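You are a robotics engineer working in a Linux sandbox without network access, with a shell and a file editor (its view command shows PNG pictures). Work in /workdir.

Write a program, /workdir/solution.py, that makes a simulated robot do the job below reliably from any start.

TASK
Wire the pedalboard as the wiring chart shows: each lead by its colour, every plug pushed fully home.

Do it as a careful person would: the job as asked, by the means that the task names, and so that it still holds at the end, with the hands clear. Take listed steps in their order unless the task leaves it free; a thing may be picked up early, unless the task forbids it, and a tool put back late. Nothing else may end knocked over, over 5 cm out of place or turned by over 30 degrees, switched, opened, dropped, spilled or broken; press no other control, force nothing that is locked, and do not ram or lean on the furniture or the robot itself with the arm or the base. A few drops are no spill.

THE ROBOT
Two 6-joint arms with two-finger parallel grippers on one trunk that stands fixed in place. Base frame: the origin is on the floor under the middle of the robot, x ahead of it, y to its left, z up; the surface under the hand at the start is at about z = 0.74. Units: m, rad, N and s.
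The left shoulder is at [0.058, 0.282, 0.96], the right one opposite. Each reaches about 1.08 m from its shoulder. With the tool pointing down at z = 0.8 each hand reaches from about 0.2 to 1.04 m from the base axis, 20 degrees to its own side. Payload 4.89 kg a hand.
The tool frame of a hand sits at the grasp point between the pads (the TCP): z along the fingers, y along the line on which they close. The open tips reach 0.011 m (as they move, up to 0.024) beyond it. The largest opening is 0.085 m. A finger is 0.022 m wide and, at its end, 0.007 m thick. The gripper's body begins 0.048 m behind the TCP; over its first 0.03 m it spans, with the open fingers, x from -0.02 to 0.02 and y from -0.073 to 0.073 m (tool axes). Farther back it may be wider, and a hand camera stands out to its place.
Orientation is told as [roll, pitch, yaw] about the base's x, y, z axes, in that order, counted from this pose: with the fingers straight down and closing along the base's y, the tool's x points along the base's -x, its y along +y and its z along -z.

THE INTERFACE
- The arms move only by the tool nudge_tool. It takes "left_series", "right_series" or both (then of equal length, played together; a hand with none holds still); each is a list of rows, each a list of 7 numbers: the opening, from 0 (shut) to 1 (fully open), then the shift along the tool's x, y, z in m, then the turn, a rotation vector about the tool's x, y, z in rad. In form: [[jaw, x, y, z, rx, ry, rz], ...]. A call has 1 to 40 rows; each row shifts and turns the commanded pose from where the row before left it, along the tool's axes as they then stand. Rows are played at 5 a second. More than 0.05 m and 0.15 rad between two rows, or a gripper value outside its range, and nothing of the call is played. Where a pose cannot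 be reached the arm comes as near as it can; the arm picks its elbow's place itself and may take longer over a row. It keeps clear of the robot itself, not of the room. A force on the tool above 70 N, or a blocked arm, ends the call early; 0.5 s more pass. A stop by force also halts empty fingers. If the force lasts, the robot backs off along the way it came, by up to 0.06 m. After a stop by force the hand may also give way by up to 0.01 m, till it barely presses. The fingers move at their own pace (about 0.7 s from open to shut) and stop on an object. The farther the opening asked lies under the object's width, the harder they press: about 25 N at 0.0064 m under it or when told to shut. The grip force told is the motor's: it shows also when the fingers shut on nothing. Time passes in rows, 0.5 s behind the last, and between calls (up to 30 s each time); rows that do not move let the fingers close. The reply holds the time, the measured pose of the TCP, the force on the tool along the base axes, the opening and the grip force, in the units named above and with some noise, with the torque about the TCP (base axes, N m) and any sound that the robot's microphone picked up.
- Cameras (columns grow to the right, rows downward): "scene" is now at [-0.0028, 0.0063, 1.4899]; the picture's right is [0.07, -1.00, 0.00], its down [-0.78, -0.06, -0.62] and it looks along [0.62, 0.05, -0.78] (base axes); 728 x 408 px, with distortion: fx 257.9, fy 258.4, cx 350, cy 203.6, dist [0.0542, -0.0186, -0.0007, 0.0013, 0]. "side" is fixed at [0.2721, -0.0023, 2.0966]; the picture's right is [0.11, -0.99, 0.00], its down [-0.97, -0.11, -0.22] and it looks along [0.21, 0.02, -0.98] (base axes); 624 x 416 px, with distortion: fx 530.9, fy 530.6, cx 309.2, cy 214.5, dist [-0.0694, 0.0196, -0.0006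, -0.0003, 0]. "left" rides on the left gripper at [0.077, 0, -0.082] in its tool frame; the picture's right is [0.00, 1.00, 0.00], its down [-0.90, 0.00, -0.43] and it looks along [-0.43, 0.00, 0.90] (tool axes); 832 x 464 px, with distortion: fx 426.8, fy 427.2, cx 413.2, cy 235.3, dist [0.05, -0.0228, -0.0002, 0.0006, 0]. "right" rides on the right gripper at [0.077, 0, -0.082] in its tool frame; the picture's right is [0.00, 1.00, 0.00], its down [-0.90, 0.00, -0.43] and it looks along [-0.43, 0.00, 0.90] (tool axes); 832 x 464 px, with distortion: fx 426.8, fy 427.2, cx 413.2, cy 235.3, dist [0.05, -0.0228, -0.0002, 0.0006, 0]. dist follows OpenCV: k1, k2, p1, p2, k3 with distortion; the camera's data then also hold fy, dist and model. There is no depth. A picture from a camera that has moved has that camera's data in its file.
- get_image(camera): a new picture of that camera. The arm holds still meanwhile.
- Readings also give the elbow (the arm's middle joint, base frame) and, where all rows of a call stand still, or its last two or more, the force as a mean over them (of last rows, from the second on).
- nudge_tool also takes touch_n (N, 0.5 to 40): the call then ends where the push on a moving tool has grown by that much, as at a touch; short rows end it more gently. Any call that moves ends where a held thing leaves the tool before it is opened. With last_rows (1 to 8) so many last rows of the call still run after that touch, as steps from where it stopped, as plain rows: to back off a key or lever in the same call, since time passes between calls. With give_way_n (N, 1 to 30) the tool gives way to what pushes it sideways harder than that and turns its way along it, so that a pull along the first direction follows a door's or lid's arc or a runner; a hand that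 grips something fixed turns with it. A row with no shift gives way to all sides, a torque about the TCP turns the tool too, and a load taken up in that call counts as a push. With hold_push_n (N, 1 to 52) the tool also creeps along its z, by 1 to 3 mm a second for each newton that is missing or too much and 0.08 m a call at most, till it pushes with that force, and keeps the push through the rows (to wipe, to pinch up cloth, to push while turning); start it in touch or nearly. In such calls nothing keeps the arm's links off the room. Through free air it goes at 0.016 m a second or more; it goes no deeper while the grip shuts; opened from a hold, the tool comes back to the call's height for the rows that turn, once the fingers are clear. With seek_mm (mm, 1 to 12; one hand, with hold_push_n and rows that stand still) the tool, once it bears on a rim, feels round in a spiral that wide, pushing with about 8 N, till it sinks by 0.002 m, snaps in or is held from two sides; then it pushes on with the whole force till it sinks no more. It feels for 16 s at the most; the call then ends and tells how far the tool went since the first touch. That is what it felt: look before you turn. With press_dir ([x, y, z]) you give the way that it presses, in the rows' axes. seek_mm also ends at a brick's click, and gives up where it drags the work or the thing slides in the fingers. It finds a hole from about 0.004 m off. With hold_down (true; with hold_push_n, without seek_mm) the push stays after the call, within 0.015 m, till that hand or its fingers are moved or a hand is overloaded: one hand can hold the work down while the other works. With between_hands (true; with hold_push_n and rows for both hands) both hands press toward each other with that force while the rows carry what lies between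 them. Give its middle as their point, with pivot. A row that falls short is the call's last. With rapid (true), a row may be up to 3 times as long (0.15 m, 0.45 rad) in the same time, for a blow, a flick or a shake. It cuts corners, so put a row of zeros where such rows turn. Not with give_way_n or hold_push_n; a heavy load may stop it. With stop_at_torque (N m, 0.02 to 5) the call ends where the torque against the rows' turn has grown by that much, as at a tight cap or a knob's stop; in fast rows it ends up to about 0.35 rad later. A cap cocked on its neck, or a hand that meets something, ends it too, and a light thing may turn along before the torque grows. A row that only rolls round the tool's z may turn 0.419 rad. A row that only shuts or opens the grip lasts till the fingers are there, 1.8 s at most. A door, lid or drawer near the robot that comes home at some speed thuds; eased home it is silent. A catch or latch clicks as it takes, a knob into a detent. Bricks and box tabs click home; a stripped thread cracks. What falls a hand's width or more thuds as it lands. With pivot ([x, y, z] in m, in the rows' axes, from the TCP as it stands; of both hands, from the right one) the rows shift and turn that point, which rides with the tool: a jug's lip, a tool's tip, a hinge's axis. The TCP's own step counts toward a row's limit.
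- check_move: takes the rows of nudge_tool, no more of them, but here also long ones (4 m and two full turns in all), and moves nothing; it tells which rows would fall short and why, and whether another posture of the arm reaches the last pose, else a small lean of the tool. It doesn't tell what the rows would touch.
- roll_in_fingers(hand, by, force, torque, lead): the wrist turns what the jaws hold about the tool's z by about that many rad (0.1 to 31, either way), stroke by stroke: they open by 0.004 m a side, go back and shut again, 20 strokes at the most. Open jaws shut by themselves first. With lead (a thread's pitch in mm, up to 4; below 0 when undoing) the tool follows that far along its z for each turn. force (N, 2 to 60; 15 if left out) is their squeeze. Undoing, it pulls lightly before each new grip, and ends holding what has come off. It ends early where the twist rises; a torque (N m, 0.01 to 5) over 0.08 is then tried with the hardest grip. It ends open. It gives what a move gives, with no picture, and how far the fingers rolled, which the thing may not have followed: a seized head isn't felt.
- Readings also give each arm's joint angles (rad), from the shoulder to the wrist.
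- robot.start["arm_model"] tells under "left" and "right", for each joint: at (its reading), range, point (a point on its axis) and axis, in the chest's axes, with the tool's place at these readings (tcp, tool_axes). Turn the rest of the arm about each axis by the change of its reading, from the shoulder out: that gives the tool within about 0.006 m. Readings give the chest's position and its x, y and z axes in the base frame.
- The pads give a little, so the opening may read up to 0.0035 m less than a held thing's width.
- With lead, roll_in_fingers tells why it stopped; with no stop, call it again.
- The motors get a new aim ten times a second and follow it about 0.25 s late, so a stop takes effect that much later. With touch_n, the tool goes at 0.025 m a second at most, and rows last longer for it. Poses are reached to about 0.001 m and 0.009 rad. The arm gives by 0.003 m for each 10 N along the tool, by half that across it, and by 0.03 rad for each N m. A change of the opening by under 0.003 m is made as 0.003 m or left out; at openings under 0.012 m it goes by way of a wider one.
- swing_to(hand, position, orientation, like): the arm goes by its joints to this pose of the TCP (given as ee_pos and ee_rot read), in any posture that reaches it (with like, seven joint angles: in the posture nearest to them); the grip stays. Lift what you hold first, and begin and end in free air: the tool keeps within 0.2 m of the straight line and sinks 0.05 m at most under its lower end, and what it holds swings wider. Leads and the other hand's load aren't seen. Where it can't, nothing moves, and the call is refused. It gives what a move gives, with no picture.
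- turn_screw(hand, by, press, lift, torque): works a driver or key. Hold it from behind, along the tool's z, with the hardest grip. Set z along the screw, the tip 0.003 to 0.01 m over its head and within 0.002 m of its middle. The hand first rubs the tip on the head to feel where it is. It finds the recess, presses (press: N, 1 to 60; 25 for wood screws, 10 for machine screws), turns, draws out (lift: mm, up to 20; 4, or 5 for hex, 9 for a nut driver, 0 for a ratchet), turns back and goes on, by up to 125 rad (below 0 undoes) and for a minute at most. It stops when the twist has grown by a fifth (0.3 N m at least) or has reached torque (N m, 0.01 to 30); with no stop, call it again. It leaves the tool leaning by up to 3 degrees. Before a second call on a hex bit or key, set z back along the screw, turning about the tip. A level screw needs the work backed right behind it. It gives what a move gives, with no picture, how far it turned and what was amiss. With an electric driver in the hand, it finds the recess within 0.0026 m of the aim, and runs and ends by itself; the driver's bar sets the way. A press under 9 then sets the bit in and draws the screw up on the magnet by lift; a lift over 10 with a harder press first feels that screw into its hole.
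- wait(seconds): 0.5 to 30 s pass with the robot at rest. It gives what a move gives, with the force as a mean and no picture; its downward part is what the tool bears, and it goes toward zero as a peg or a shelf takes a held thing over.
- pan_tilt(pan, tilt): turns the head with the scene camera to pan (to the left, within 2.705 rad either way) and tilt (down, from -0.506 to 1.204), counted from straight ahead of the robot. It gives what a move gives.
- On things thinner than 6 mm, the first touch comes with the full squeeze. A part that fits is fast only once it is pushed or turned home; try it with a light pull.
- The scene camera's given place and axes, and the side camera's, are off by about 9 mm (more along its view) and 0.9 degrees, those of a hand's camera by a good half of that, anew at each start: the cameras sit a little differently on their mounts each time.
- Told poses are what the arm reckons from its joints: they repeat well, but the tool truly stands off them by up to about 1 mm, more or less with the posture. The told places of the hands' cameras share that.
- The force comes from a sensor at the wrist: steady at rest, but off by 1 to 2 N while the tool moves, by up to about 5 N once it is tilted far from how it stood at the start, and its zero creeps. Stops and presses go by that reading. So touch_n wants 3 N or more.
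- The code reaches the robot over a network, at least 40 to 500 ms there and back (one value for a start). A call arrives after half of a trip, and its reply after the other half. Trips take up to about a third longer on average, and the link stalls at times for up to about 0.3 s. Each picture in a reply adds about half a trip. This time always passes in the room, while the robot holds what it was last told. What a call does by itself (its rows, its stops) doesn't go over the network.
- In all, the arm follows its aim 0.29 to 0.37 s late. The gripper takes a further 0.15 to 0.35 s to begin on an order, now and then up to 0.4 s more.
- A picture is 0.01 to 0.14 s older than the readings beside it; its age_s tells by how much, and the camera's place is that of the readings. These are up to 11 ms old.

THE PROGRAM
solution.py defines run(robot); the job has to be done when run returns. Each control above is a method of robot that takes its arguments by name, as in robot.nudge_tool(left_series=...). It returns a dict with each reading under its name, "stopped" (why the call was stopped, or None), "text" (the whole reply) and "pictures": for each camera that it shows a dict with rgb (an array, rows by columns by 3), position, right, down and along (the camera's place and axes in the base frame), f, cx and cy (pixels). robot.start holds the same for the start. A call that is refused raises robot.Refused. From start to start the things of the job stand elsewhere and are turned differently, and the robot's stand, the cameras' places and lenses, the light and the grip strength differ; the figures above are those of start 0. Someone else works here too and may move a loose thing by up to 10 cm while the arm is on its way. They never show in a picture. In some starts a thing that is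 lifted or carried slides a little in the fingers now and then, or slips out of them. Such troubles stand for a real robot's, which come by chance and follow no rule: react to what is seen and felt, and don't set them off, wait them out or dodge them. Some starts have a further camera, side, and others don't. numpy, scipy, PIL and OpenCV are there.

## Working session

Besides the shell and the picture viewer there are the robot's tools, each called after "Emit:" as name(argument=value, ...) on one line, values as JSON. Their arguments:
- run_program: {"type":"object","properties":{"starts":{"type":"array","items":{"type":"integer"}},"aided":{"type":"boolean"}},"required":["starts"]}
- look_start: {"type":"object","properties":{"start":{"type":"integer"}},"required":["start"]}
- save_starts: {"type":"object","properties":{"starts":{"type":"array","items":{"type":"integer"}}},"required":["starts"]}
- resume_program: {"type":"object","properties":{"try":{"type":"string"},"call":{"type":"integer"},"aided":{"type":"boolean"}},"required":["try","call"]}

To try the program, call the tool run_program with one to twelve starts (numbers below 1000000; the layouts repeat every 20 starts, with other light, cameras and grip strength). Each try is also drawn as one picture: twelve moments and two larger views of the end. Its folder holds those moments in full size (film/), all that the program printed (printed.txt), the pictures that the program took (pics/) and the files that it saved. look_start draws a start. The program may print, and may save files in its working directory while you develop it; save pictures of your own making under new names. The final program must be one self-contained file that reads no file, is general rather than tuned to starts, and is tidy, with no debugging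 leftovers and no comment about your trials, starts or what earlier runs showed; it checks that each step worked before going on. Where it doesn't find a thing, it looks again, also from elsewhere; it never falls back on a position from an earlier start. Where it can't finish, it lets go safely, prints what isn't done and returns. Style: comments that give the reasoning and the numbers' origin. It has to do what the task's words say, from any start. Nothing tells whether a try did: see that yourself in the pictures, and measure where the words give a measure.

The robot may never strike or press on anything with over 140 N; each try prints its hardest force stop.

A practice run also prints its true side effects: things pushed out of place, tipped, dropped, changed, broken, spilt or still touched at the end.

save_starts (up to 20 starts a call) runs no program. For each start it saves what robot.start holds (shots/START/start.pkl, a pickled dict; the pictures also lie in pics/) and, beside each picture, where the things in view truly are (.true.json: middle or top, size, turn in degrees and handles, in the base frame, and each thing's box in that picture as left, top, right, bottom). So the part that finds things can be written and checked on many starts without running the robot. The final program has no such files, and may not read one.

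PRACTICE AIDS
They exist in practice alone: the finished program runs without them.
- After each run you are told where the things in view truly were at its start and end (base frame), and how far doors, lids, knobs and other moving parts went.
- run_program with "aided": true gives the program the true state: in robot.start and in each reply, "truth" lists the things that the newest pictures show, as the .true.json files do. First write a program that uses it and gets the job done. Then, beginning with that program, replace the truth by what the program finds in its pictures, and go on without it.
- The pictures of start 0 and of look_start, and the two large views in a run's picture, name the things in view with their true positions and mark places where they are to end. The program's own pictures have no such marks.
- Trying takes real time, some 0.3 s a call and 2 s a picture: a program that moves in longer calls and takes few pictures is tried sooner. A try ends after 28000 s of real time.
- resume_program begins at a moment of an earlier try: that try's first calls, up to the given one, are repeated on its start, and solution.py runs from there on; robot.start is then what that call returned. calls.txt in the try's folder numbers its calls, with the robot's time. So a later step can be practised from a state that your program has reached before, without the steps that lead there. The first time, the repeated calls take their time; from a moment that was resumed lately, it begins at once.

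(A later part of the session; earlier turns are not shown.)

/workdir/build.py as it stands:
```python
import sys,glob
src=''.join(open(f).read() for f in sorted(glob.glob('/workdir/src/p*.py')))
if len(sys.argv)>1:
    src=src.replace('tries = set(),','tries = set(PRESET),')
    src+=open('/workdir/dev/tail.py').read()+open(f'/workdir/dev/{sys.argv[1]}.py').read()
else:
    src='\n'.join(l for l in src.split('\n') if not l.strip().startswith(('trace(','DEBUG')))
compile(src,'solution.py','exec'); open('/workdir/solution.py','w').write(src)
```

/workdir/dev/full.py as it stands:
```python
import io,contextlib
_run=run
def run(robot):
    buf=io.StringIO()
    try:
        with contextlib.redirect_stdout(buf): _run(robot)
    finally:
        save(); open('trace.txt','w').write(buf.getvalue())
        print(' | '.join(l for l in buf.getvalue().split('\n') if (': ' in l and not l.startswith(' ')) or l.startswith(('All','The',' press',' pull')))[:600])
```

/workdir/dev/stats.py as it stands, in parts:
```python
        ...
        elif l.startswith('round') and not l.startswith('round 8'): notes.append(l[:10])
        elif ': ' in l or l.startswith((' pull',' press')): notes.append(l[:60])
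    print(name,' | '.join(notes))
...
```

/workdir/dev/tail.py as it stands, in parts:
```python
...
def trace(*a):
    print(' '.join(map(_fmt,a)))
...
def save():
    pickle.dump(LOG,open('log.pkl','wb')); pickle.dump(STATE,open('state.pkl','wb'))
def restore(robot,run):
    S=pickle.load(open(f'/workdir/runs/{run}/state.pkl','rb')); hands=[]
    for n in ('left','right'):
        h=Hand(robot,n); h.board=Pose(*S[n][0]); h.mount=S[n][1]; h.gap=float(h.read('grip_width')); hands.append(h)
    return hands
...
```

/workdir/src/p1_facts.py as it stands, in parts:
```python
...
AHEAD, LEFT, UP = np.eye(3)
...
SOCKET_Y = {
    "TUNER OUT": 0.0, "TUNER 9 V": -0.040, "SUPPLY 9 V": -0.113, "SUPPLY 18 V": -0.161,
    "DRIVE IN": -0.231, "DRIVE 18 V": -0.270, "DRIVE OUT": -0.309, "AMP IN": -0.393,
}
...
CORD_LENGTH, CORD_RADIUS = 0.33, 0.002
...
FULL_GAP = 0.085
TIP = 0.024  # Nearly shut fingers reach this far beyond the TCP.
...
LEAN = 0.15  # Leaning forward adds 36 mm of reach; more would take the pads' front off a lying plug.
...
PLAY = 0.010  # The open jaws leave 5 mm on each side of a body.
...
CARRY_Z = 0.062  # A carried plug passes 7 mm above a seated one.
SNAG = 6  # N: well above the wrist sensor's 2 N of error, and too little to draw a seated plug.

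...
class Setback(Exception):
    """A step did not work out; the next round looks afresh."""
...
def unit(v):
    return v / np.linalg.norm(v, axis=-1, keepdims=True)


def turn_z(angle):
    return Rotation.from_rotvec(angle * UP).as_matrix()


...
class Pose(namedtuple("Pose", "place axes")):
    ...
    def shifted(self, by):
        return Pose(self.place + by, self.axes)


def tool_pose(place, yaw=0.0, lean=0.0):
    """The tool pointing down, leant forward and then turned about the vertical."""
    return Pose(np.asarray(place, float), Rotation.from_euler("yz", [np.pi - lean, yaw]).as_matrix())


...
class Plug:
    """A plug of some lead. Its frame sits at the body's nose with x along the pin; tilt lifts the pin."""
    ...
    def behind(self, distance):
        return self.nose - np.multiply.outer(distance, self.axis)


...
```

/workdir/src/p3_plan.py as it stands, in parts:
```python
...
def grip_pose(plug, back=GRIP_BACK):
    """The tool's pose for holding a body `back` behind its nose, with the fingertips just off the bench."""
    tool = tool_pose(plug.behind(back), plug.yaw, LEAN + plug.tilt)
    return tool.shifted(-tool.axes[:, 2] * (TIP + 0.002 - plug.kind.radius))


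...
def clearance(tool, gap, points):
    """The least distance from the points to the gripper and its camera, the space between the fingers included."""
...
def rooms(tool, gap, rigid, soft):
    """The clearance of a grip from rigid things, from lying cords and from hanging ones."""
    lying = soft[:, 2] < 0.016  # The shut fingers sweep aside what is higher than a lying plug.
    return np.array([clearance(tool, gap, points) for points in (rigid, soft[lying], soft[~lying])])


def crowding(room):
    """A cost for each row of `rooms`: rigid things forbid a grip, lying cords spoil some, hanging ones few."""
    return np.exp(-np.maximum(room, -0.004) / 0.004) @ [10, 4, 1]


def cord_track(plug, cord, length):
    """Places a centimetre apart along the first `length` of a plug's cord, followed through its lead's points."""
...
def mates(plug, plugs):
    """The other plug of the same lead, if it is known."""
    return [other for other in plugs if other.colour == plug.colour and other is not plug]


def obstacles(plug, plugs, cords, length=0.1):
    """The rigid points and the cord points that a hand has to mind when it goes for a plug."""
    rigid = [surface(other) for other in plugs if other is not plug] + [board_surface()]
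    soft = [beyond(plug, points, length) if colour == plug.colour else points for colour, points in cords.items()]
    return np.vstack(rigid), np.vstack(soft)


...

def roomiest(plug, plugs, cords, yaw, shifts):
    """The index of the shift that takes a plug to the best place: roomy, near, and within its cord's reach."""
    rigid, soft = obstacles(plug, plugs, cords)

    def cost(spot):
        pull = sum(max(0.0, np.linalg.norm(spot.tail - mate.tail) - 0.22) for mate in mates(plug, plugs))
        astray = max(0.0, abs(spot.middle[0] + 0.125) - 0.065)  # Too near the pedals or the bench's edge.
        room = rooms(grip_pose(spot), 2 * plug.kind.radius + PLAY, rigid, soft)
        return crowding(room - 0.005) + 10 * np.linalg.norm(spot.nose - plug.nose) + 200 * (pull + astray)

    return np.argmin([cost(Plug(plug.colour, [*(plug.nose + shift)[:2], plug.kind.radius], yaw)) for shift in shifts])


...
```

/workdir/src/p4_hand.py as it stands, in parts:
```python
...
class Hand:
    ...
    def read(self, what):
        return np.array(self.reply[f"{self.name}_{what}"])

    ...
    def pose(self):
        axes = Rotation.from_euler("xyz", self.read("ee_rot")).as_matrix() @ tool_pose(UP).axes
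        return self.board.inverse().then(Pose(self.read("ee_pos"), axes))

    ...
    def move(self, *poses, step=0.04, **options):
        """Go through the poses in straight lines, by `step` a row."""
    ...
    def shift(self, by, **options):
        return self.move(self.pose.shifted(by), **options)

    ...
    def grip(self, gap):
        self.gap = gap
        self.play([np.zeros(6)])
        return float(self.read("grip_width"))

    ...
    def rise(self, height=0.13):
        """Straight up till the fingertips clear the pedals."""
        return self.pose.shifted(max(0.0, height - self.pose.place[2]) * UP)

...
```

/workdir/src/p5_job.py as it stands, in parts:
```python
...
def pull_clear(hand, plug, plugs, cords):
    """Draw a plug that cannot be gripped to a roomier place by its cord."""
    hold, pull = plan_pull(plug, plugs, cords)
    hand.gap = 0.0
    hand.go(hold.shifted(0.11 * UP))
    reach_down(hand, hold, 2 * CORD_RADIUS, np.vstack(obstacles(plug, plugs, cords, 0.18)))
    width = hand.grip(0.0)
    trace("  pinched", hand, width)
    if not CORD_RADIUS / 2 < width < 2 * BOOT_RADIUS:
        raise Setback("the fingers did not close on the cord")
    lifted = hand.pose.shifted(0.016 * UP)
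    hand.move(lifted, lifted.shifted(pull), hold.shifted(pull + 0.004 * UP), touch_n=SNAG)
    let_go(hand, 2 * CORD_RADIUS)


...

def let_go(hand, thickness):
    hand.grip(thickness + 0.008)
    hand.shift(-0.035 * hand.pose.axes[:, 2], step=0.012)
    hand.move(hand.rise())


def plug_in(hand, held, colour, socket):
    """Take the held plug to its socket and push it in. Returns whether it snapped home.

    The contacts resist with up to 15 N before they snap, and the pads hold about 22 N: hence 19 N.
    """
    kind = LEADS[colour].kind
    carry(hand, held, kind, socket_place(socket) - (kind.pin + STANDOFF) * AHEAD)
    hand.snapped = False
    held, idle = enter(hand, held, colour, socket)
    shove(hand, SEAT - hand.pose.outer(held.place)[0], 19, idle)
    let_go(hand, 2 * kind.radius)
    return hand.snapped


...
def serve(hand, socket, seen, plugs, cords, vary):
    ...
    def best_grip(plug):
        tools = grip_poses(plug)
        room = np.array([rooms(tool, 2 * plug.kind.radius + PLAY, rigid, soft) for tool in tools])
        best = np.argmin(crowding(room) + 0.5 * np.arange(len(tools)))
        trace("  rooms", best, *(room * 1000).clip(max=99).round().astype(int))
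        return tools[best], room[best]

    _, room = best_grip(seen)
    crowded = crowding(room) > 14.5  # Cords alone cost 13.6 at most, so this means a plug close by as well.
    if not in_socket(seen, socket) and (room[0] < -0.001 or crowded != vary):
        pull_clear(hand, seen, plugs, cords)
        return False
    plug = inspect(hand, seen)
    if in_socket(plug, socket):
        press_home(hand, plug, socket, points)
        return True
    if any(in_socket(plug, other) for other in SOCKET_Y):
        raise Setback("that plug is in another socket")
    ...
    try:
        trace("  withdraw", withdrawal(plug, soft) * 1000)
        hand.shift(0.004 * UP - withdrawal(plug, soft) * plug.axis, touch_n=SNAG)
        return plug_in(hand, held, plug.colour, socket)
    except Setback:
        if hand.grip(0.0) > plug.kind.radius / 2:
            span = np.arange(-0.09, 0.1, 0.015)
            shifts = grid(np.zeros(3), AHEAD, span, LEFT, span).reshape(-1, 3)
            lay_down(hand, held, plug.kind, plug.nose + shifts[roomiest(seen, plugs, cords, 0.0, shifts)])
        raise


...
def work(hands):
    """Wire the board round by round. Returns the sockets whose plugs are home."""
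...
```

View /workdir/v/a.png

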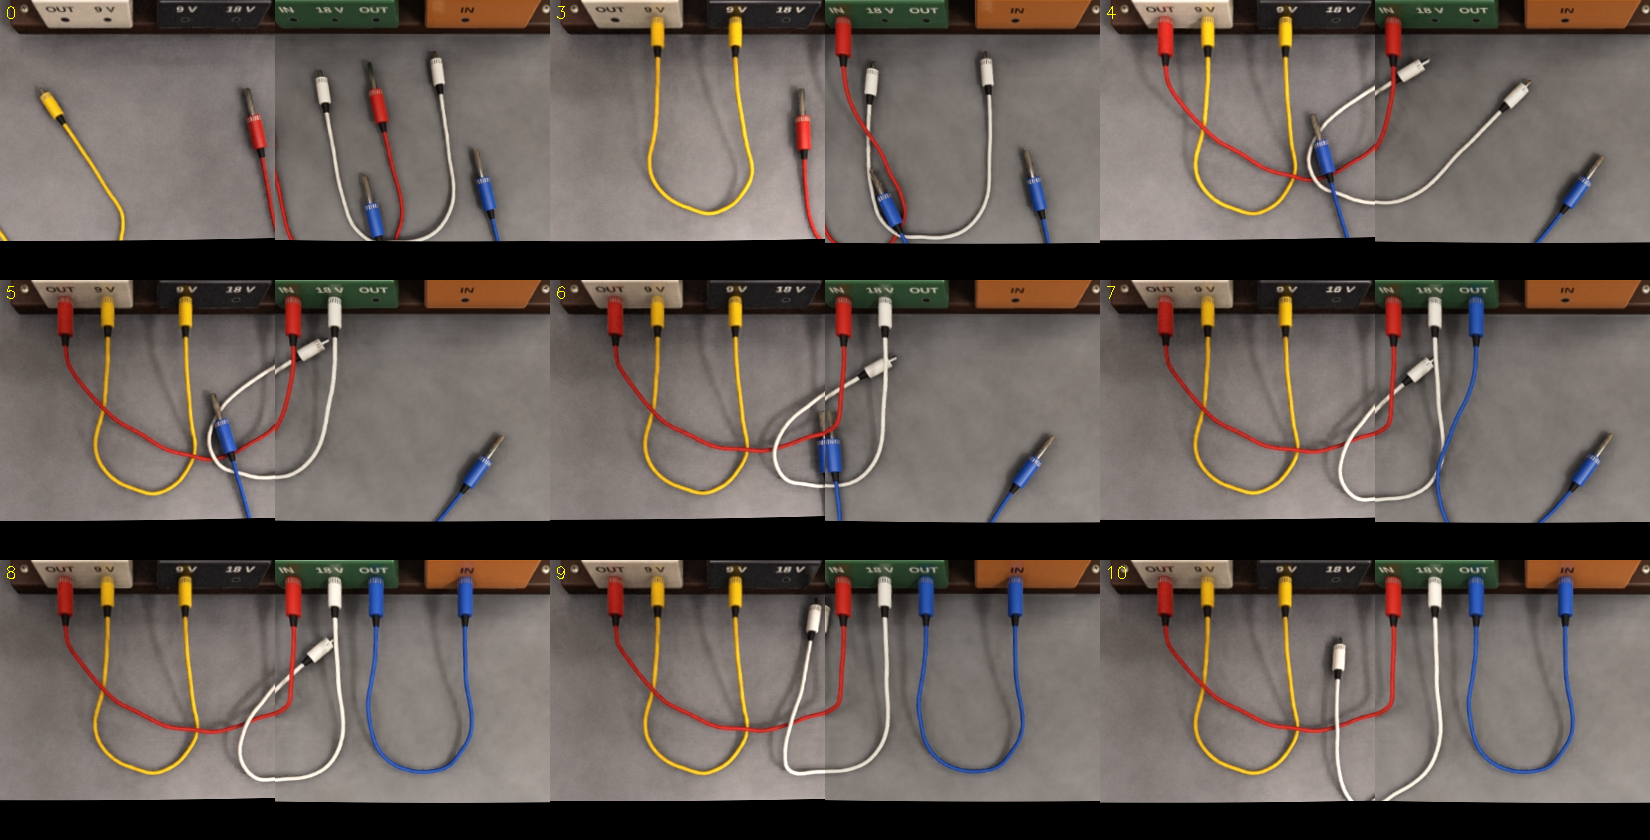

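```bash
cd /workdir; python3 - <<'EOF'
p='src/p3_plan.py'; s=open(p).read()
old=s[s.index('def roomiest('):]
new='''def spot_costs(plug, plugs, cords, yaw, shifts):
    """A cost for each place to which a shift takes the plug: it should be roomy, near and in its cord's reach."""
    rigid, soft = obstacles(plug, plugs, cords)

    def cost(spot):
        pull = sum(max(0.0, np.linalg.norm(spot.tail - mate.tail) - 0.22) for mate in mates(plug, plugs))
        astray = max(0.0, abs(spot.middle[0] + 0.125) - 0.065)  # Too near the pedals or the bench's edge.
        room = rooms(grip_pose(spot), 2 * plug.kind.radius + PLAY, rigid, soft)
        return crowding(room - 0.005) + 10 * np.linalg.norm(spot.nose - plug.nose) + 200 * (pull + astray)

    return np.array([cost(Plug(plug.colour, [*(plug.nose + shift)[:2], plug.kind.radius], yaw)) for shift in shifts])


def plan_pull(plug, plugs, cords):
    """How to draw a plug clear by its cord: the tool's pose at the pinch, the pull, and the points to mind."""
    track = cord_track(plug, cords[plug.colour], 0.18)
    rigid, soft = obstacles(plug, plugs, cords, 0.18)
    points = np.vstack([rigid, soft])
    holds = [tool_pose([x, y, TIP + max(z - 0.008, 0.0)], np.arctan2(way[1] * np.sign(way[0]), abs(way[0])))
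             for (x, y, z), way in zip(track[1:-1], track[:-2] - track[2:])]
    if not holds:
        raise Setback("the cord is not to be seen")
    costs = [crowding(rooms(hold, 2 * CORD_RADIUS + PLAY, rigid, soft)) + 0.2 * i for i, hold in enumerate(holds)]
    hold, at = holds[np.argmin(costs)], np.argmin(costs) + 1
    pulls = np.array([-length * turn_z(plug.yaw + turn) @ AHEAD
                      for length in np.arange(0.05, 0.14, 0.02) for turn in np.arange(-1.8, 1.9, 0.3)])
    for mate in mates(plug, plugs):  # The rest of the cord has to stay slack.
        spans = np.linalg.norm(track[at] + pulls - mate.tail, axis=1)
        pulls = pulls[spans <= max(CORD_LENGTH - 0.01 * at - 0.02, spans.min())]

    def sweep(pull):
        """How far the fingers would drag another cord along."""
        met = [clearance(hold.shifted(part * pull + PULL_Z * UP), 0.0, points) < 0 for part in np.linspace(0.2, 1, 9)]
        return np.maximum.accumulate(met).mean() * np.linalg.norm(pull)

    # About 6 cm of the stiff cord go along with the fingers; the rest trails behind.
    trail = (track[max(at - 6, 0)] - plug.tail) * [1, 1, 0]
    shifts = unit(trail + pulls) * np.maximum(np.linalg.norm(trail + pulls, axis=1) - np.linalg.norm(trail), 0)[:, None]
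    best = np.argmin(spot_costs(plug, plugs, cords, plug.yaw, shifts) + [150 * sweep(pull) for pull in pulls])
    trace(" pull", at, costs[at - 1], pulls[best] * 1000, shifts[best] * 1000, sweep(pulls[best]))
    return hold, pulls[best], points
'''
s=s.replace(old,new); open(p,'w').write(s)
p='src/p1_facts.py'; s=open(p).read()
s=s.replace("SNAG = 6 ","PULL_Z = 0.016  # A pinched cord is lifted this far, so the fingers pass over a lying plug.\nSNAG = 6 "); open(p,'w').write(s)
p='src/p5_job.py'; s=open(p).read()
s=s.replace("    hold, pull = plan_pull(plug, plugs, cords)","    hold, pull, points = plan_pull(plug, plugs, cords)").replace("np.vstack(obstacles(plug, plugs, cords, 0.18)))","points)").replace("hand.pose.shifted(0.016 * UP)","hand.pose.shifted(PULL_Z * UP)")
s=s.replace("shifts[roomiest(seen, plugs, cords, 0.0, shifts)]","shifts[spot_costs(seen, plugs, cords, 0.0, shifts).argmin()]")
old=s[s.index('def let_go('):s.index('def plug_in(')]
new='''def let_go(hand, thickness):
    """Open and draw the fingers off. They shut only above a wired loop's reach, where any cord has slid off."""
    hand.grip(thickness + 0.008)
    hand.shift(-0.035 * hand.pose.axes[:, 2], step=0.012)
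    hand.move(hand.rise(0.24))
    if hand.grip(0.0) > CORD_RADIUS / 2:  # A loose lead has come along all the same: back to the bench with it.
        trace("  caught", hand)
        hand.move(tool_pose([-0.14, hand.pose.place[1], 0.08], 0.0, LEAN), touch_n=SNAG)
        hand.grip(FULL_GAP / 2)
        hand.move(hand.rise(0.24))


'''
s=s.replace(old,new)
s=s.replace('''    crowded = crowding(room) > 14.5  # Cords alone cost 13.6 at most, so this means a plug close by as well.
''','''    # Either a cord lies right on the body, or cords (13.6 at most) and a plug are in the way together.
    crowded = room[1] < -0.0085 or crowding(room) > 14.5
''')
open(p,'w').write(s)
p='dev/stats.py'; s=open(p).read(); s=s.replace("(' pull',' press')","(' pull',' press','  caught')"); open(p,'w').write(s)
p='dev/full.py'; s=open(p).read(); s=s.replace("' pull')","' pull','  caught')"); open(p,'w').write(s)
EOF
cat > dev/x3.py <<'EOF'
import io,contextlib
def run(robot):
    hands=restore(robot,'019_start28'); PRESET.extend(SOCKET_Y); h=hands[1]
    buf=io.StringIO()
    try:
        with contextlib.redirect_stdout(buf):
            let_go(h,0.014)
            print(len(work(hands[::-1])))
    finally:
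        save(); open('trace.txt','w').write(buf.getvalue())
        print('\n'.join(l[:130] for l in buf.getvalue().split('\n') if not l.startswith(('  matches','  rooms','  ready','  withdraw',' check','  ent'))))
EOF
python3 build.py x3; grep -h -B3 "under the" runs/019_start[46]6/trace.txt | grep rooms
```

```text
  rooms 0 [ 85 -11 -11] [ 94 -11 -11] [ 99 -11 -11]
  rooms 0 [ 85 -11 -11] [ 94 -11 -11] [ 99 -11 -11]
```

Emit:
resume_program(try="019_start28", call=376, aided=true)

```text
start 28: the program ran to its end; ended at 2059 s after 680 calls; force stops 0; side effects: none; picture: runs/020_start28/film.png
truly, at the start (base frame, m): yellow lead middle [0.639, 0.133, 0.743]; yellow plug middle [0.694, 0.242, 0.746], turned -56.0 degrees; yellow plug middle [0.761, 0.142, 0.746], turned -56.0 degrees; red lead middle [0.642, -0.152, 0.743]; red plug middle [0.743, -0.067, 0.747], turned -78.0 degrees; red plug middle [0.769, -0.185, 0.747], turned -78.0 degrees; white lead middle [0.68, -0.205, 0.744]; white plug middle [0.776, -0.129, 0.746], turned -81.0 degrees; white plug middle [0.795, -0.248, 0.746], turned -82.0 degrees; blue lead middle [0.553, -0.266, 0.74]; blue plug middle [0.652, -0.181, 0.747], turned -77.0 degrees; blue plug middle [0.68, -0.296, 0.747], turned -76.0 degrees
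truly, at the end (base frame, m): yellow lead middle [0.715, 0.043, 0.76]; yellow plug middle [0.82, 0.08, 0.781], turned -90.0 degrees; yellow plug middle [0.82, 0.007, 0.781], turned -90.0 degrees; red lead middle [0.726, -0.004, 0.768]; red plug middle [0.826, 0.12, 0.781], turned -90.0 degrees; red plug middle [0.826, -0.111, 0.781], turned -90.0 degrees; white lead middle [0.724, -0.109, 0.789]; white plug middle [0.82, -0.041, 0.781], turned -90.0 degrees; white plug middle [0.82, -0.15, 0.781], turned -89.0 degrees; blue lead middle [0.711, -0.223, 0.765]; blue plug middle [0.826, -0.189, 0.781], turned -90.0 degrees; blue plug middle [0.826, -0.273, 0.781], turned -90.0 degrees; wiring chart middle [1.046, -0.137, 0.885], turned -90.0 degrees
 [ -39.6 -269.1   54.3] [-27.8  -2.3   2.6] True -0.08382
round 8 6 [(1.5, 'DRIVE IN'), (8.1, 'DRIVE 18 V')]
DRIVE IN r@1091 r[   0.1 -231.4   41.8] y0.3 t0.1
 inspect r@1117 r[  -0.  -231.4   42.1] y0.6 t-0.2 0.9005
 press r@1130 0.0072
  shoved [ -47.4 -230.6   55. ] [-27.2  -2.    2.1] True 0.0545
round 8 7 [(7.0, 'DRIVE 18 V')]
DRIVE 18 V r@1166 w[   0.1 -270.3   41.8] y-1.9 t3.2
 inspect r@1185 w[   0.4 -269.9   41.1] y-1.2 t2.6 0.8386
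 press r@1197 0.0072
  shoved [ -38.9 -269.9   54.7] [-26.1  -0.8   1.6] True 0.5881
round 8 7 [(9.6, 'DRIVE 18 V')]
DRIVE 18 V r@1258 w[   0.4 -270.5   41.7] y-0.7 t0.5
 inspect r@1283 w[   0.4 -270.3   41.5] y-0.4 t-0.3 0.8518
 press r@1296 0.0072
  shoved [ -39.4 -269.3   53.8] [-26.5  -2.7   2.3] True 0.5089
round 8 7 [(12.7, 'DRIVE 18 V')]
DRIVE 18 V r@1356 w[   0.2 -270.6   41.9] y1.6 t1.6
 inspect r@1380 w[   0.2 -270.4   41.6] y2.1 t0.9 0.8537
 press r@1393 0.0067
  shoved [ -40.2 -269.3   54.3] [-25.5  -1.9   2.3] True 0.07516
  shoved [ -39.7 -269.3   54.3] [-26.3  -1.8   1. ] True 0.5752
  shoved [ -38.9 -269.2   54. ] [-27.1  -1.8   1.2] True 1.375
round 8 7 [(15.6, 'DRIVE 18 V')]
DRIVE 18 V r@1457 w[   0.2 -270.5   42.1] y-1.2 t2.8
 inspect r@1482 w[   0.1 -270.1   41.6] y-0.1 t1.2 0.8366
 press r@1496 0.0067
  shoved [ -39.9 -269.7   54.4] [-26.1  -1.7   2.1] True 0.2389
round 8 7 [(18.7, 'DRIVE 18 V')]
DRIVE 18 V r@1556 w[   0.2 -270.4   41.7] y-1.6 t2.4
 inspect r@1581 w[   0.  -270.    41.7] y-0.7 t1.3 0.8403
 press r@1593 0.0072
  shoved [ -39.5 -269.3   54.7] [-26.1  -1.3   2.4] True 0.005411
round 8 7 [(22.0, 'DRIVE 18 V')]
DRIVE 18 V r@1655 w[   0.2 -270.6   41.8] y1.5 t2.6
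 inspect r@1679 w[   0.2 -270.4   41.7] y2.1 t1.5 0.8519
 press r@1691 0.0072
  shoved [ -39.7 -269.2   55.1] [-27.8  -0.7   3. ] True -0.638
round 8 7 [(25.0, 'DRIVE 18 V')]
DRIVE 18 V r@1753 w[   0.1 -270.6   41.8] y0.4 t3.0
 inspect r@1777 w[   0.1 -270.3   41.4] y0.9 t1.9 0.8429
 press r@1790 0.0067
  shoved [ -39.4 -269.    54.2] [-27.7  -0.7   1.5] True 0.3833
round 8 7 [(27.8, 'DRIVE 18 V')]
DRIVE 18 V r@1852 w[   0.3 -270.6   41.9] y1.3 t2.5
 inspect r@1876 w[  -0.3 -270.4   42.2] y1.7 t0.5 0.8486
 press r@1889 0.0072
  shoved [ -39.2 -269.    54.7] [-27.4  -0.9   2.7] True 0.2041
round 8 7 [(31.1, 'DRIVE 18 V')]
DRIVE 18 V r@1950 w[   0.2 -270.4   41.6] y-2.2 t3.4
 inspect r@1975 w[   0.7 -270.1   40.6] y-1.7 t3.2 0.8417
 press r@1989 0.0072
  shoved [ -38.9 -269.9   54.6] [-27.2  -1.7   1. ] True 0.6022
round 8 7 []
7
```

```bash
cd /workdir; ls; ls runs | tail -20; wc -l src/*.py; cat runs/020_start28/trace.txt | head -150
```

```text
build.py
dev
pics
runs
shots
solution.py
src
src_010
src_012
start0
v
016_start36
016_start38
016_start4
016_start54
016_start8
017_start32
018_start32
019_start20
019_start22
019_start24
019_start28
019_start32
019_start40
019_start46
019_start48
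019_start52
019_start58
019_start66
019_start72
020_start28
  149 src/p1_facts.py
  294 src/p2_see.py
  243 src/p3_plan.py
  117 src/p4_hand.py
  325 src/p5_job.py
 1128 total
  matches r[0.79, 0.7, 0.7] y[0.74, 0.71] w[0.81, 0.74, 0.35, 0.03] b[0.89, 0.84]
round 8 7 [(2.8, 'SUPPLY 18 V')]
SUPPLY 18 V r@786 w[ -38.2 -200.4    6.9] y2.0 t-8.0
  rooms 0 [ 6 49  2] [ 6 45  1] [ 6 40  1]
 inspect r@805 w[ -37.9 -200.4    6.5] y1.7 t-8.3 0.8304
  rooms 0 [ 6 50  1] [ 6 45  1] [ 6 40  1]
  entry [-0. -0.  0.] 10.84
 pick r@817 [ 0.  -0.  -1.4] 0.012 25.7
  withdraw 0
 sight r@827 0.4635 [-0.4  0.6 -0.4] [0.  0.4] [ 0.   0.2 -0. ]
  ready [-2.8  0.   0.2]
  entered [ 4.3 -0.1  0.3] [ 1.1 -0.7 -1.3] 1.3
  shoved [ -17.7 -161.3   60.8] [-20.3  -3.6   4.7] True -0.03419
  matches r[0.79, 0.69, 0.69] y[0.74, 0.7, 0.24] w[0.81, 0.81, 0.36] b[0.88, 0.83]
 check TUNER OUT r[ 0.7 -0.4 41.3] y0.7 t-0.5 0.861
 check TUNER 9 V y[  0.7 -40.3  41.2] y0.0 t-0.3 0.892
 check SUPPLY 9 V y[   1.  -113.5   41.3] y-0.1 t0.9 0.882
 check SUPPLY 18 V w[   0.8 -161.4   41.4] y-0.1 t0.1 0.822
 check DRIVE IN r[  -0.1 -231.4   41.8] y0.4 t-0.7 0.920
 check DRIVE 18 V w[  -0.7 -270.1   42.8] y0.3 t-2.7 0.879
 check DRIVE OUT b[   0.9 -309.4   40.8] y0.1 t0.1 0.922
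 check AMP IN b[   1.1 -393.5   40.9] y1.0 t1.2 0.952
round 8 7 [(0.5, 'DRIVE 18 V')]
DRIVE 18 V r@894 w[   0.4 -270.4   41.9] y-0.2 t-0.3
  rooms 2 [ 4 79  7] [ 8 79  8] [13 80  8]
 inspect r@920 w[   0.8 -270.    41.1] y0.3 t-0.6 0.8543
  entry [-0. -0.  0.] 23.76
 press r@932 0.0072
  shoved [ -39.2 -269.6   54.7] [-26.7  -2.3   2.6] True 0.2912
  matches r[0.78, 0.69, 0.69] y[0.73, 0.71, 0.24, 0.21] w[0.81, 0.81, 0.35] b[0.88, 0.83]
 check TUNER OUT r[ 0.6 -0.3 41.5] y0.8 t-0.6 0.859
 check TUNER 9 V y[  0.7 -40.1  41.4] y0.1 t-0.5 0.890
 check SUPPLY 9 V y[   0.8 -113.3   41.7] y-0.1 t0.9 0.884
 check SUPPLY 18 V w[   0.7 -161.1   41.7] y-0.2 t-0.1 0.821
 check DRIVE IN r[  -0.2 -231.6   41.8] y0.4 t-0.8 0.924
 check DRIVE 18 V w[  -1.1 -270.    43. ] y-0.8 t-2.1 0.885
 check DRIVE OUT b[   0.7 -309.4   41.1] y-0.0 t-0.0 0.928
 check AMP IN b[   0.5 -393.    41.8] y0.2 t0.2 0.955
round 8 7 [(3.7, 'DRIVE 18 V')]
DRIVE 18 V r@993 w[   0.5 -270.5   41.8] y-1.3 t2.1
  rooms 2 [ 4 71  6] [ 7 72  6] [12 73  8]
 inspect r@1018 w[   0.2 -270.2   42.1] y-0.7 t1.0 0.843
  entry [-0. -0.  0.] 23.7
 press r@1032 0.0072
  shoved [ -39.6 -269.1   54.3] [-27.8  -2.3   2.6] True -0.08382
  matches r[0.79, 0.69, 0.69] y[0.74, 0.71] w[0.82, 0.81, 0.31] b[0.88, 0.84]
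 check TUNER OUT r[ 1.1 -0.  41. ] y0.6 t0.2 0.862
 check TUNER 9 V y[  1.  -40.1  40.9] y-0.2 t-0.2 0.893
 check SUPPLY 9 V y[   1.3 -113.4   41.1] y-0.1 t1.4 0.886
 check SUPPLY 18 V w[   1.  -161.2   41.2] y-0.1 t0.1 0.823
 check DRIVE IN r[  -0.8 -231.6   42.8] y0.7 t-1.8 0.923
 check DRIVE 18 V w[  -1.  -270.    42.8] y-1.5 t-0.4 0.889
 check DRIVE OUT b[   0.2 -309.2   41.9] y-0.2 t-1.0 0.926
 check AMP IN b[   0.6 -393.1   41.8] y0.4 t0.5 0.954
round 8 6 [(1.5, 'DRIVE IN'), (8.1, 'DRIVE 18 V')]
DRIVE IN r@1091 r[   0.1 -231.4   41.8] y0.3 t0.1
  rooms 1 [ 3 76  8] [12 78  8] [12 79  8]
 inspect r@1117 r[  -0.  -231.4   42.1] y0.6 t-0.2 0.9005
  entry [-0. -0.  0.] 24.14
 press r@1130 0.0072
  shoved [ -47.4 -230.6   55. ] [-27.2  -2.    2.1] True 0.0545
  matches r[0.79, 0.69, 0.69] y[0.74, 0.7] w[0.82, 0.81, 0.3] b[0.89, 0.84]
round 8 7 [(7.0, 'DRIVE 18 V')]
DRIVE 18 V r@1166 w[   0.1 -270.3   41.8] y-1.9 t3.2
  rooms 2 [ 4 68  6] [ 7 69  6] [10 70  7]
 inspect r@1185 w[   0.4 -269.9   41.1] y-1.2 t2.6 0.8386
  entry [-0.  0.  0.] 22.44
 press r@1197 0.0072
  shoved [ -38.9 -269.9   54.7] [-26.1  -0.8   1.6] True 0.5881
  matches r[0.79, 0.7, 0.7] y[0.74, 0.7] w[0.82, 0.81, 0.29] b[0.89, 0.84]
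 check TUNER OUT r[ 0.8 -0.2 41.2] y0.7 t-0.3 0.858
 check TUNER 9 V y[  0.8 -40.1  41.2] y0.1 t-0.2 0.892
 check SUPPLY 9 V y[   0.9 -113.2   41.6] y0.1 t0.7 0.883
 check SUPPLY 18 V w[   0.8 -161.2   41.4] y-0.1 t-0.2 0.829
 check DRIVE IN r[  -0.  -231.5   41.5] y0.4 t-0.3 0.925
 check DRIVE 18 V w[  -1.2 -269.9   43.5] y0.0 t-2.5 0.883
 check DRIVE OUT b[   0.8 -309.3   40.9] y0.3 t0.1 0.929
 check AMP IN b[   0.4 -392.8   41.9] y0.5 t0.4 0.954
round 8 7 [(9.6, 'DRIVE 18 V')]
DRIVE 18 V r@1258 w[   0.4 -270.5   41.7] y-0.7 t0.5
  rooms 2 [ 4 76  6] [ 8 77  8] [12 77  8]
 inspect r@1283 w[   0.4 -270.3   41.5] y-0.4 t-0.3 0.8518
  entry [-0. -0.  0.] 23.99
 press r@1296 0.0072
  shoved [ -39.4 -269.3   53.8] [-26.5  -2.7   2.3] True 0.5089
  matches r[0.79, 0.68, 0.68] y[0.74, 0.7] w[0.81, 0.81, 0.35] b[0.89, 0.83]
 check TUNER OUT r[ 0.8 -0.1 41.2] y0.8 t-0.7 0.861
 check TUNER 9 V y[  0.9 -40.   41.1] y0.2 t-0.4 0.889
 check SUPPLY 9 V y[   1.1 -113.3   41.5] y-0.1 t1.0 0.884
 check SUPPLY 18 V w[   0.9 -161.2   41.5] y-0.2 t0.2 0.821
 check DRIVE IN r[   0.3 -231.3   41.8] y0.2 t0.2 0.925
 check DRIVE 18 V w[  -0.9 -270.1   43.2] y1.6 t-1.8 0.881
 check DRIVE OUT b[   0.9 -309.1   41.3] y0.2 t-0.1 0.927
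 check AMP IN b[   0.8 -392.8   41.8] y0.4 t0.5 0.954
round 8 7 [(12.7, 'DRIVE 18 V')]
DRIVE 18 V r@1356 w[   0.2 -270.6   41.9] y1.6 t1.6
  rooms 2 [ 4 72  7] [ 7 73  7] [12 74  7]
 inspect r@1380 w[   0.2 -270.4   41.6] y2.1 t0.9 0.8537
  entry [-0.  0.  0.] 21.01
 press r@1393 0.0067
  shoved [ -40.2 -269.3   54.3] [-25.5  -1.9   2.3] True 0.07516
  shoved [ -39.7 -269.3   54.3] [-26.3  -1.8   1. ] True 0.5752
  shoved [ -38.9 -269.2   54. ] [-27.1  -1.8   1.2] True 1.375
  matches r[0.79, 0.69, 0.69] y[0.73, 0.71, 0.24] w[0.82, 0.8, 0.29] b[0.88, 0.84]
 check TUNER OUT r[ 0.8 -0.2 41.1] y0.6 t-0.2 0.859
 check TUNER 9 V y[  0.9 -40.1  41.2] y0.0 t0.0 0.888
 check SUPPLY 9 V y[   1.  -113.3   41.4] y0.1 t1.0 0.882
 check SUPPLY 18 V w[   0.8 -161.2   41.5] y-0.1 t0.1 0.820
 check DRIVE IN r[   0.1 -231.5   41.7] y0.5 t-0.6 0.924
 check DRIVE 18 V w[  -0.6 -270.1   42.7] y-0.7 t-1.0 0.880
 check DRIVE OUT b[   0.4 -309.1   41.9] y-0.2 t-1.1 0.927
 check AMP IN b[   0.5 -392.7   42.2] y0.4 t0.2 0.952
round 8 7 [(15.6, 'DRIVE 18 V')]
DRIVE 18 V r@1457 w[   0.2 -270.5   42.1] y-1.2 t2.8
  rooms 2 [ 4 69  6] [ 7 70  8] [12 71  8]
 inspect r@1482 w[   0.1 -270.1   41.6] y-0.1 t1.2 0.8366
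  entry [-0. -0.  0.] 21.99
 press r@1496 0.0067
  shoved [ -39.9 -269.7   54.4] [-26.1  -1.7   2.1] True 0.2389
  matches r[0.79, 0.7, 0.7] y[0.74, 0.7] w[0.82, 0.82, 0.28] b[0.89, 0.84]
 check TUNER OUT r[ 0.7 -0.1 41.4] y0.8 t-0.6 0.861
 check TUNER 9 V y[  0.8 -40.1  41.2] y-0.2 t-0.6 0.892
 check SUPPLY 9 V y[   1.  -113.1   41.4] y-0.0 t0.8 0.881
 check SUPPLY 18 V w[   0.9 -161.1   41.5] y-0.2 t0.2 0.824
 check DRIVE IN r[   0.1 -231.5   41.8] y0.4 t0.2 0.927
 check DRIVE 18 V w[  -1.  -270.    42.8] y-0.8 t-1.0 0.889
 check DRIVE OUT b[   1.  -309.5   40.9] y0.1 t0.5 0.927
 check AMP IN b[   0.6 -393.    41.8] y0.6 t0.7 0.955
round 8 7 [(18.7, 'DRIVE 18 V')]
DRIVE 18 V r@1556 w[   0.2 -270.4   41.7] y-1.6 t2.4
  rooms 2 [ 4 70  6] [ 7 71  6] [12 72  8]
 inspect r@1581 w[   0.  -270.    41.7] y-0.7 t1.3 0.8403
  entry [-0.  0.  0.] 23.5
 press r@1593 0.0072
  shoved [ -39.5 -269.3   54.7] [-26.1  -1.3   2.4] True 0.005411
  matches r[0.79, 0.69, 0.69] y[0.74, 0.7, 0.21] w[0.81, 0.81, 0.3] b[0.88, 0.84]
 check TUNER OUT r[ 1.  -0.1 40.9] y0.7 t-0.1 0.860
 check TUNER 9 V y[  1.2 -40.   40.8] y0.2 t0.2 0.889
 check SUPPLY 9 V y[   1.3 -113.3   41.1] y0.2 t1.3 0.882
 check SUPPLY 18 V w[   1.2 -161.4   40.9] y0.0 t0.4 0.819
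 check DRIVE IN r[   0.2 -231.4   41.4] y0.4 t-0.1 0.925
 check DRIVE 18 V w[  -0.7 -270.3   42.3] y1.8 t-0.6 0.887
 check DRIVE OUT b[   0.9 -309.5   40.8] y0.1 t0.2 0.928
 check AMP IN b[   0.9 -393.2   41.5] y0.9 t1.4 0.955
round 8 7 [(22.0, 'DRIVE 18 V')]
DRIVE 18 V r@1655 w[   0.2 -270.6   41.8] y1.5 t2.6
  rooms 2 [ 4 69  7] [ 7 70  7] [10 70  7]
 inspect r@1679 w[   0.2 -270.4   41.7] y2.1 t1.5 0.8519
  entry [-0.  0.  0.] 19.66
 press r@1691 0.0072
```

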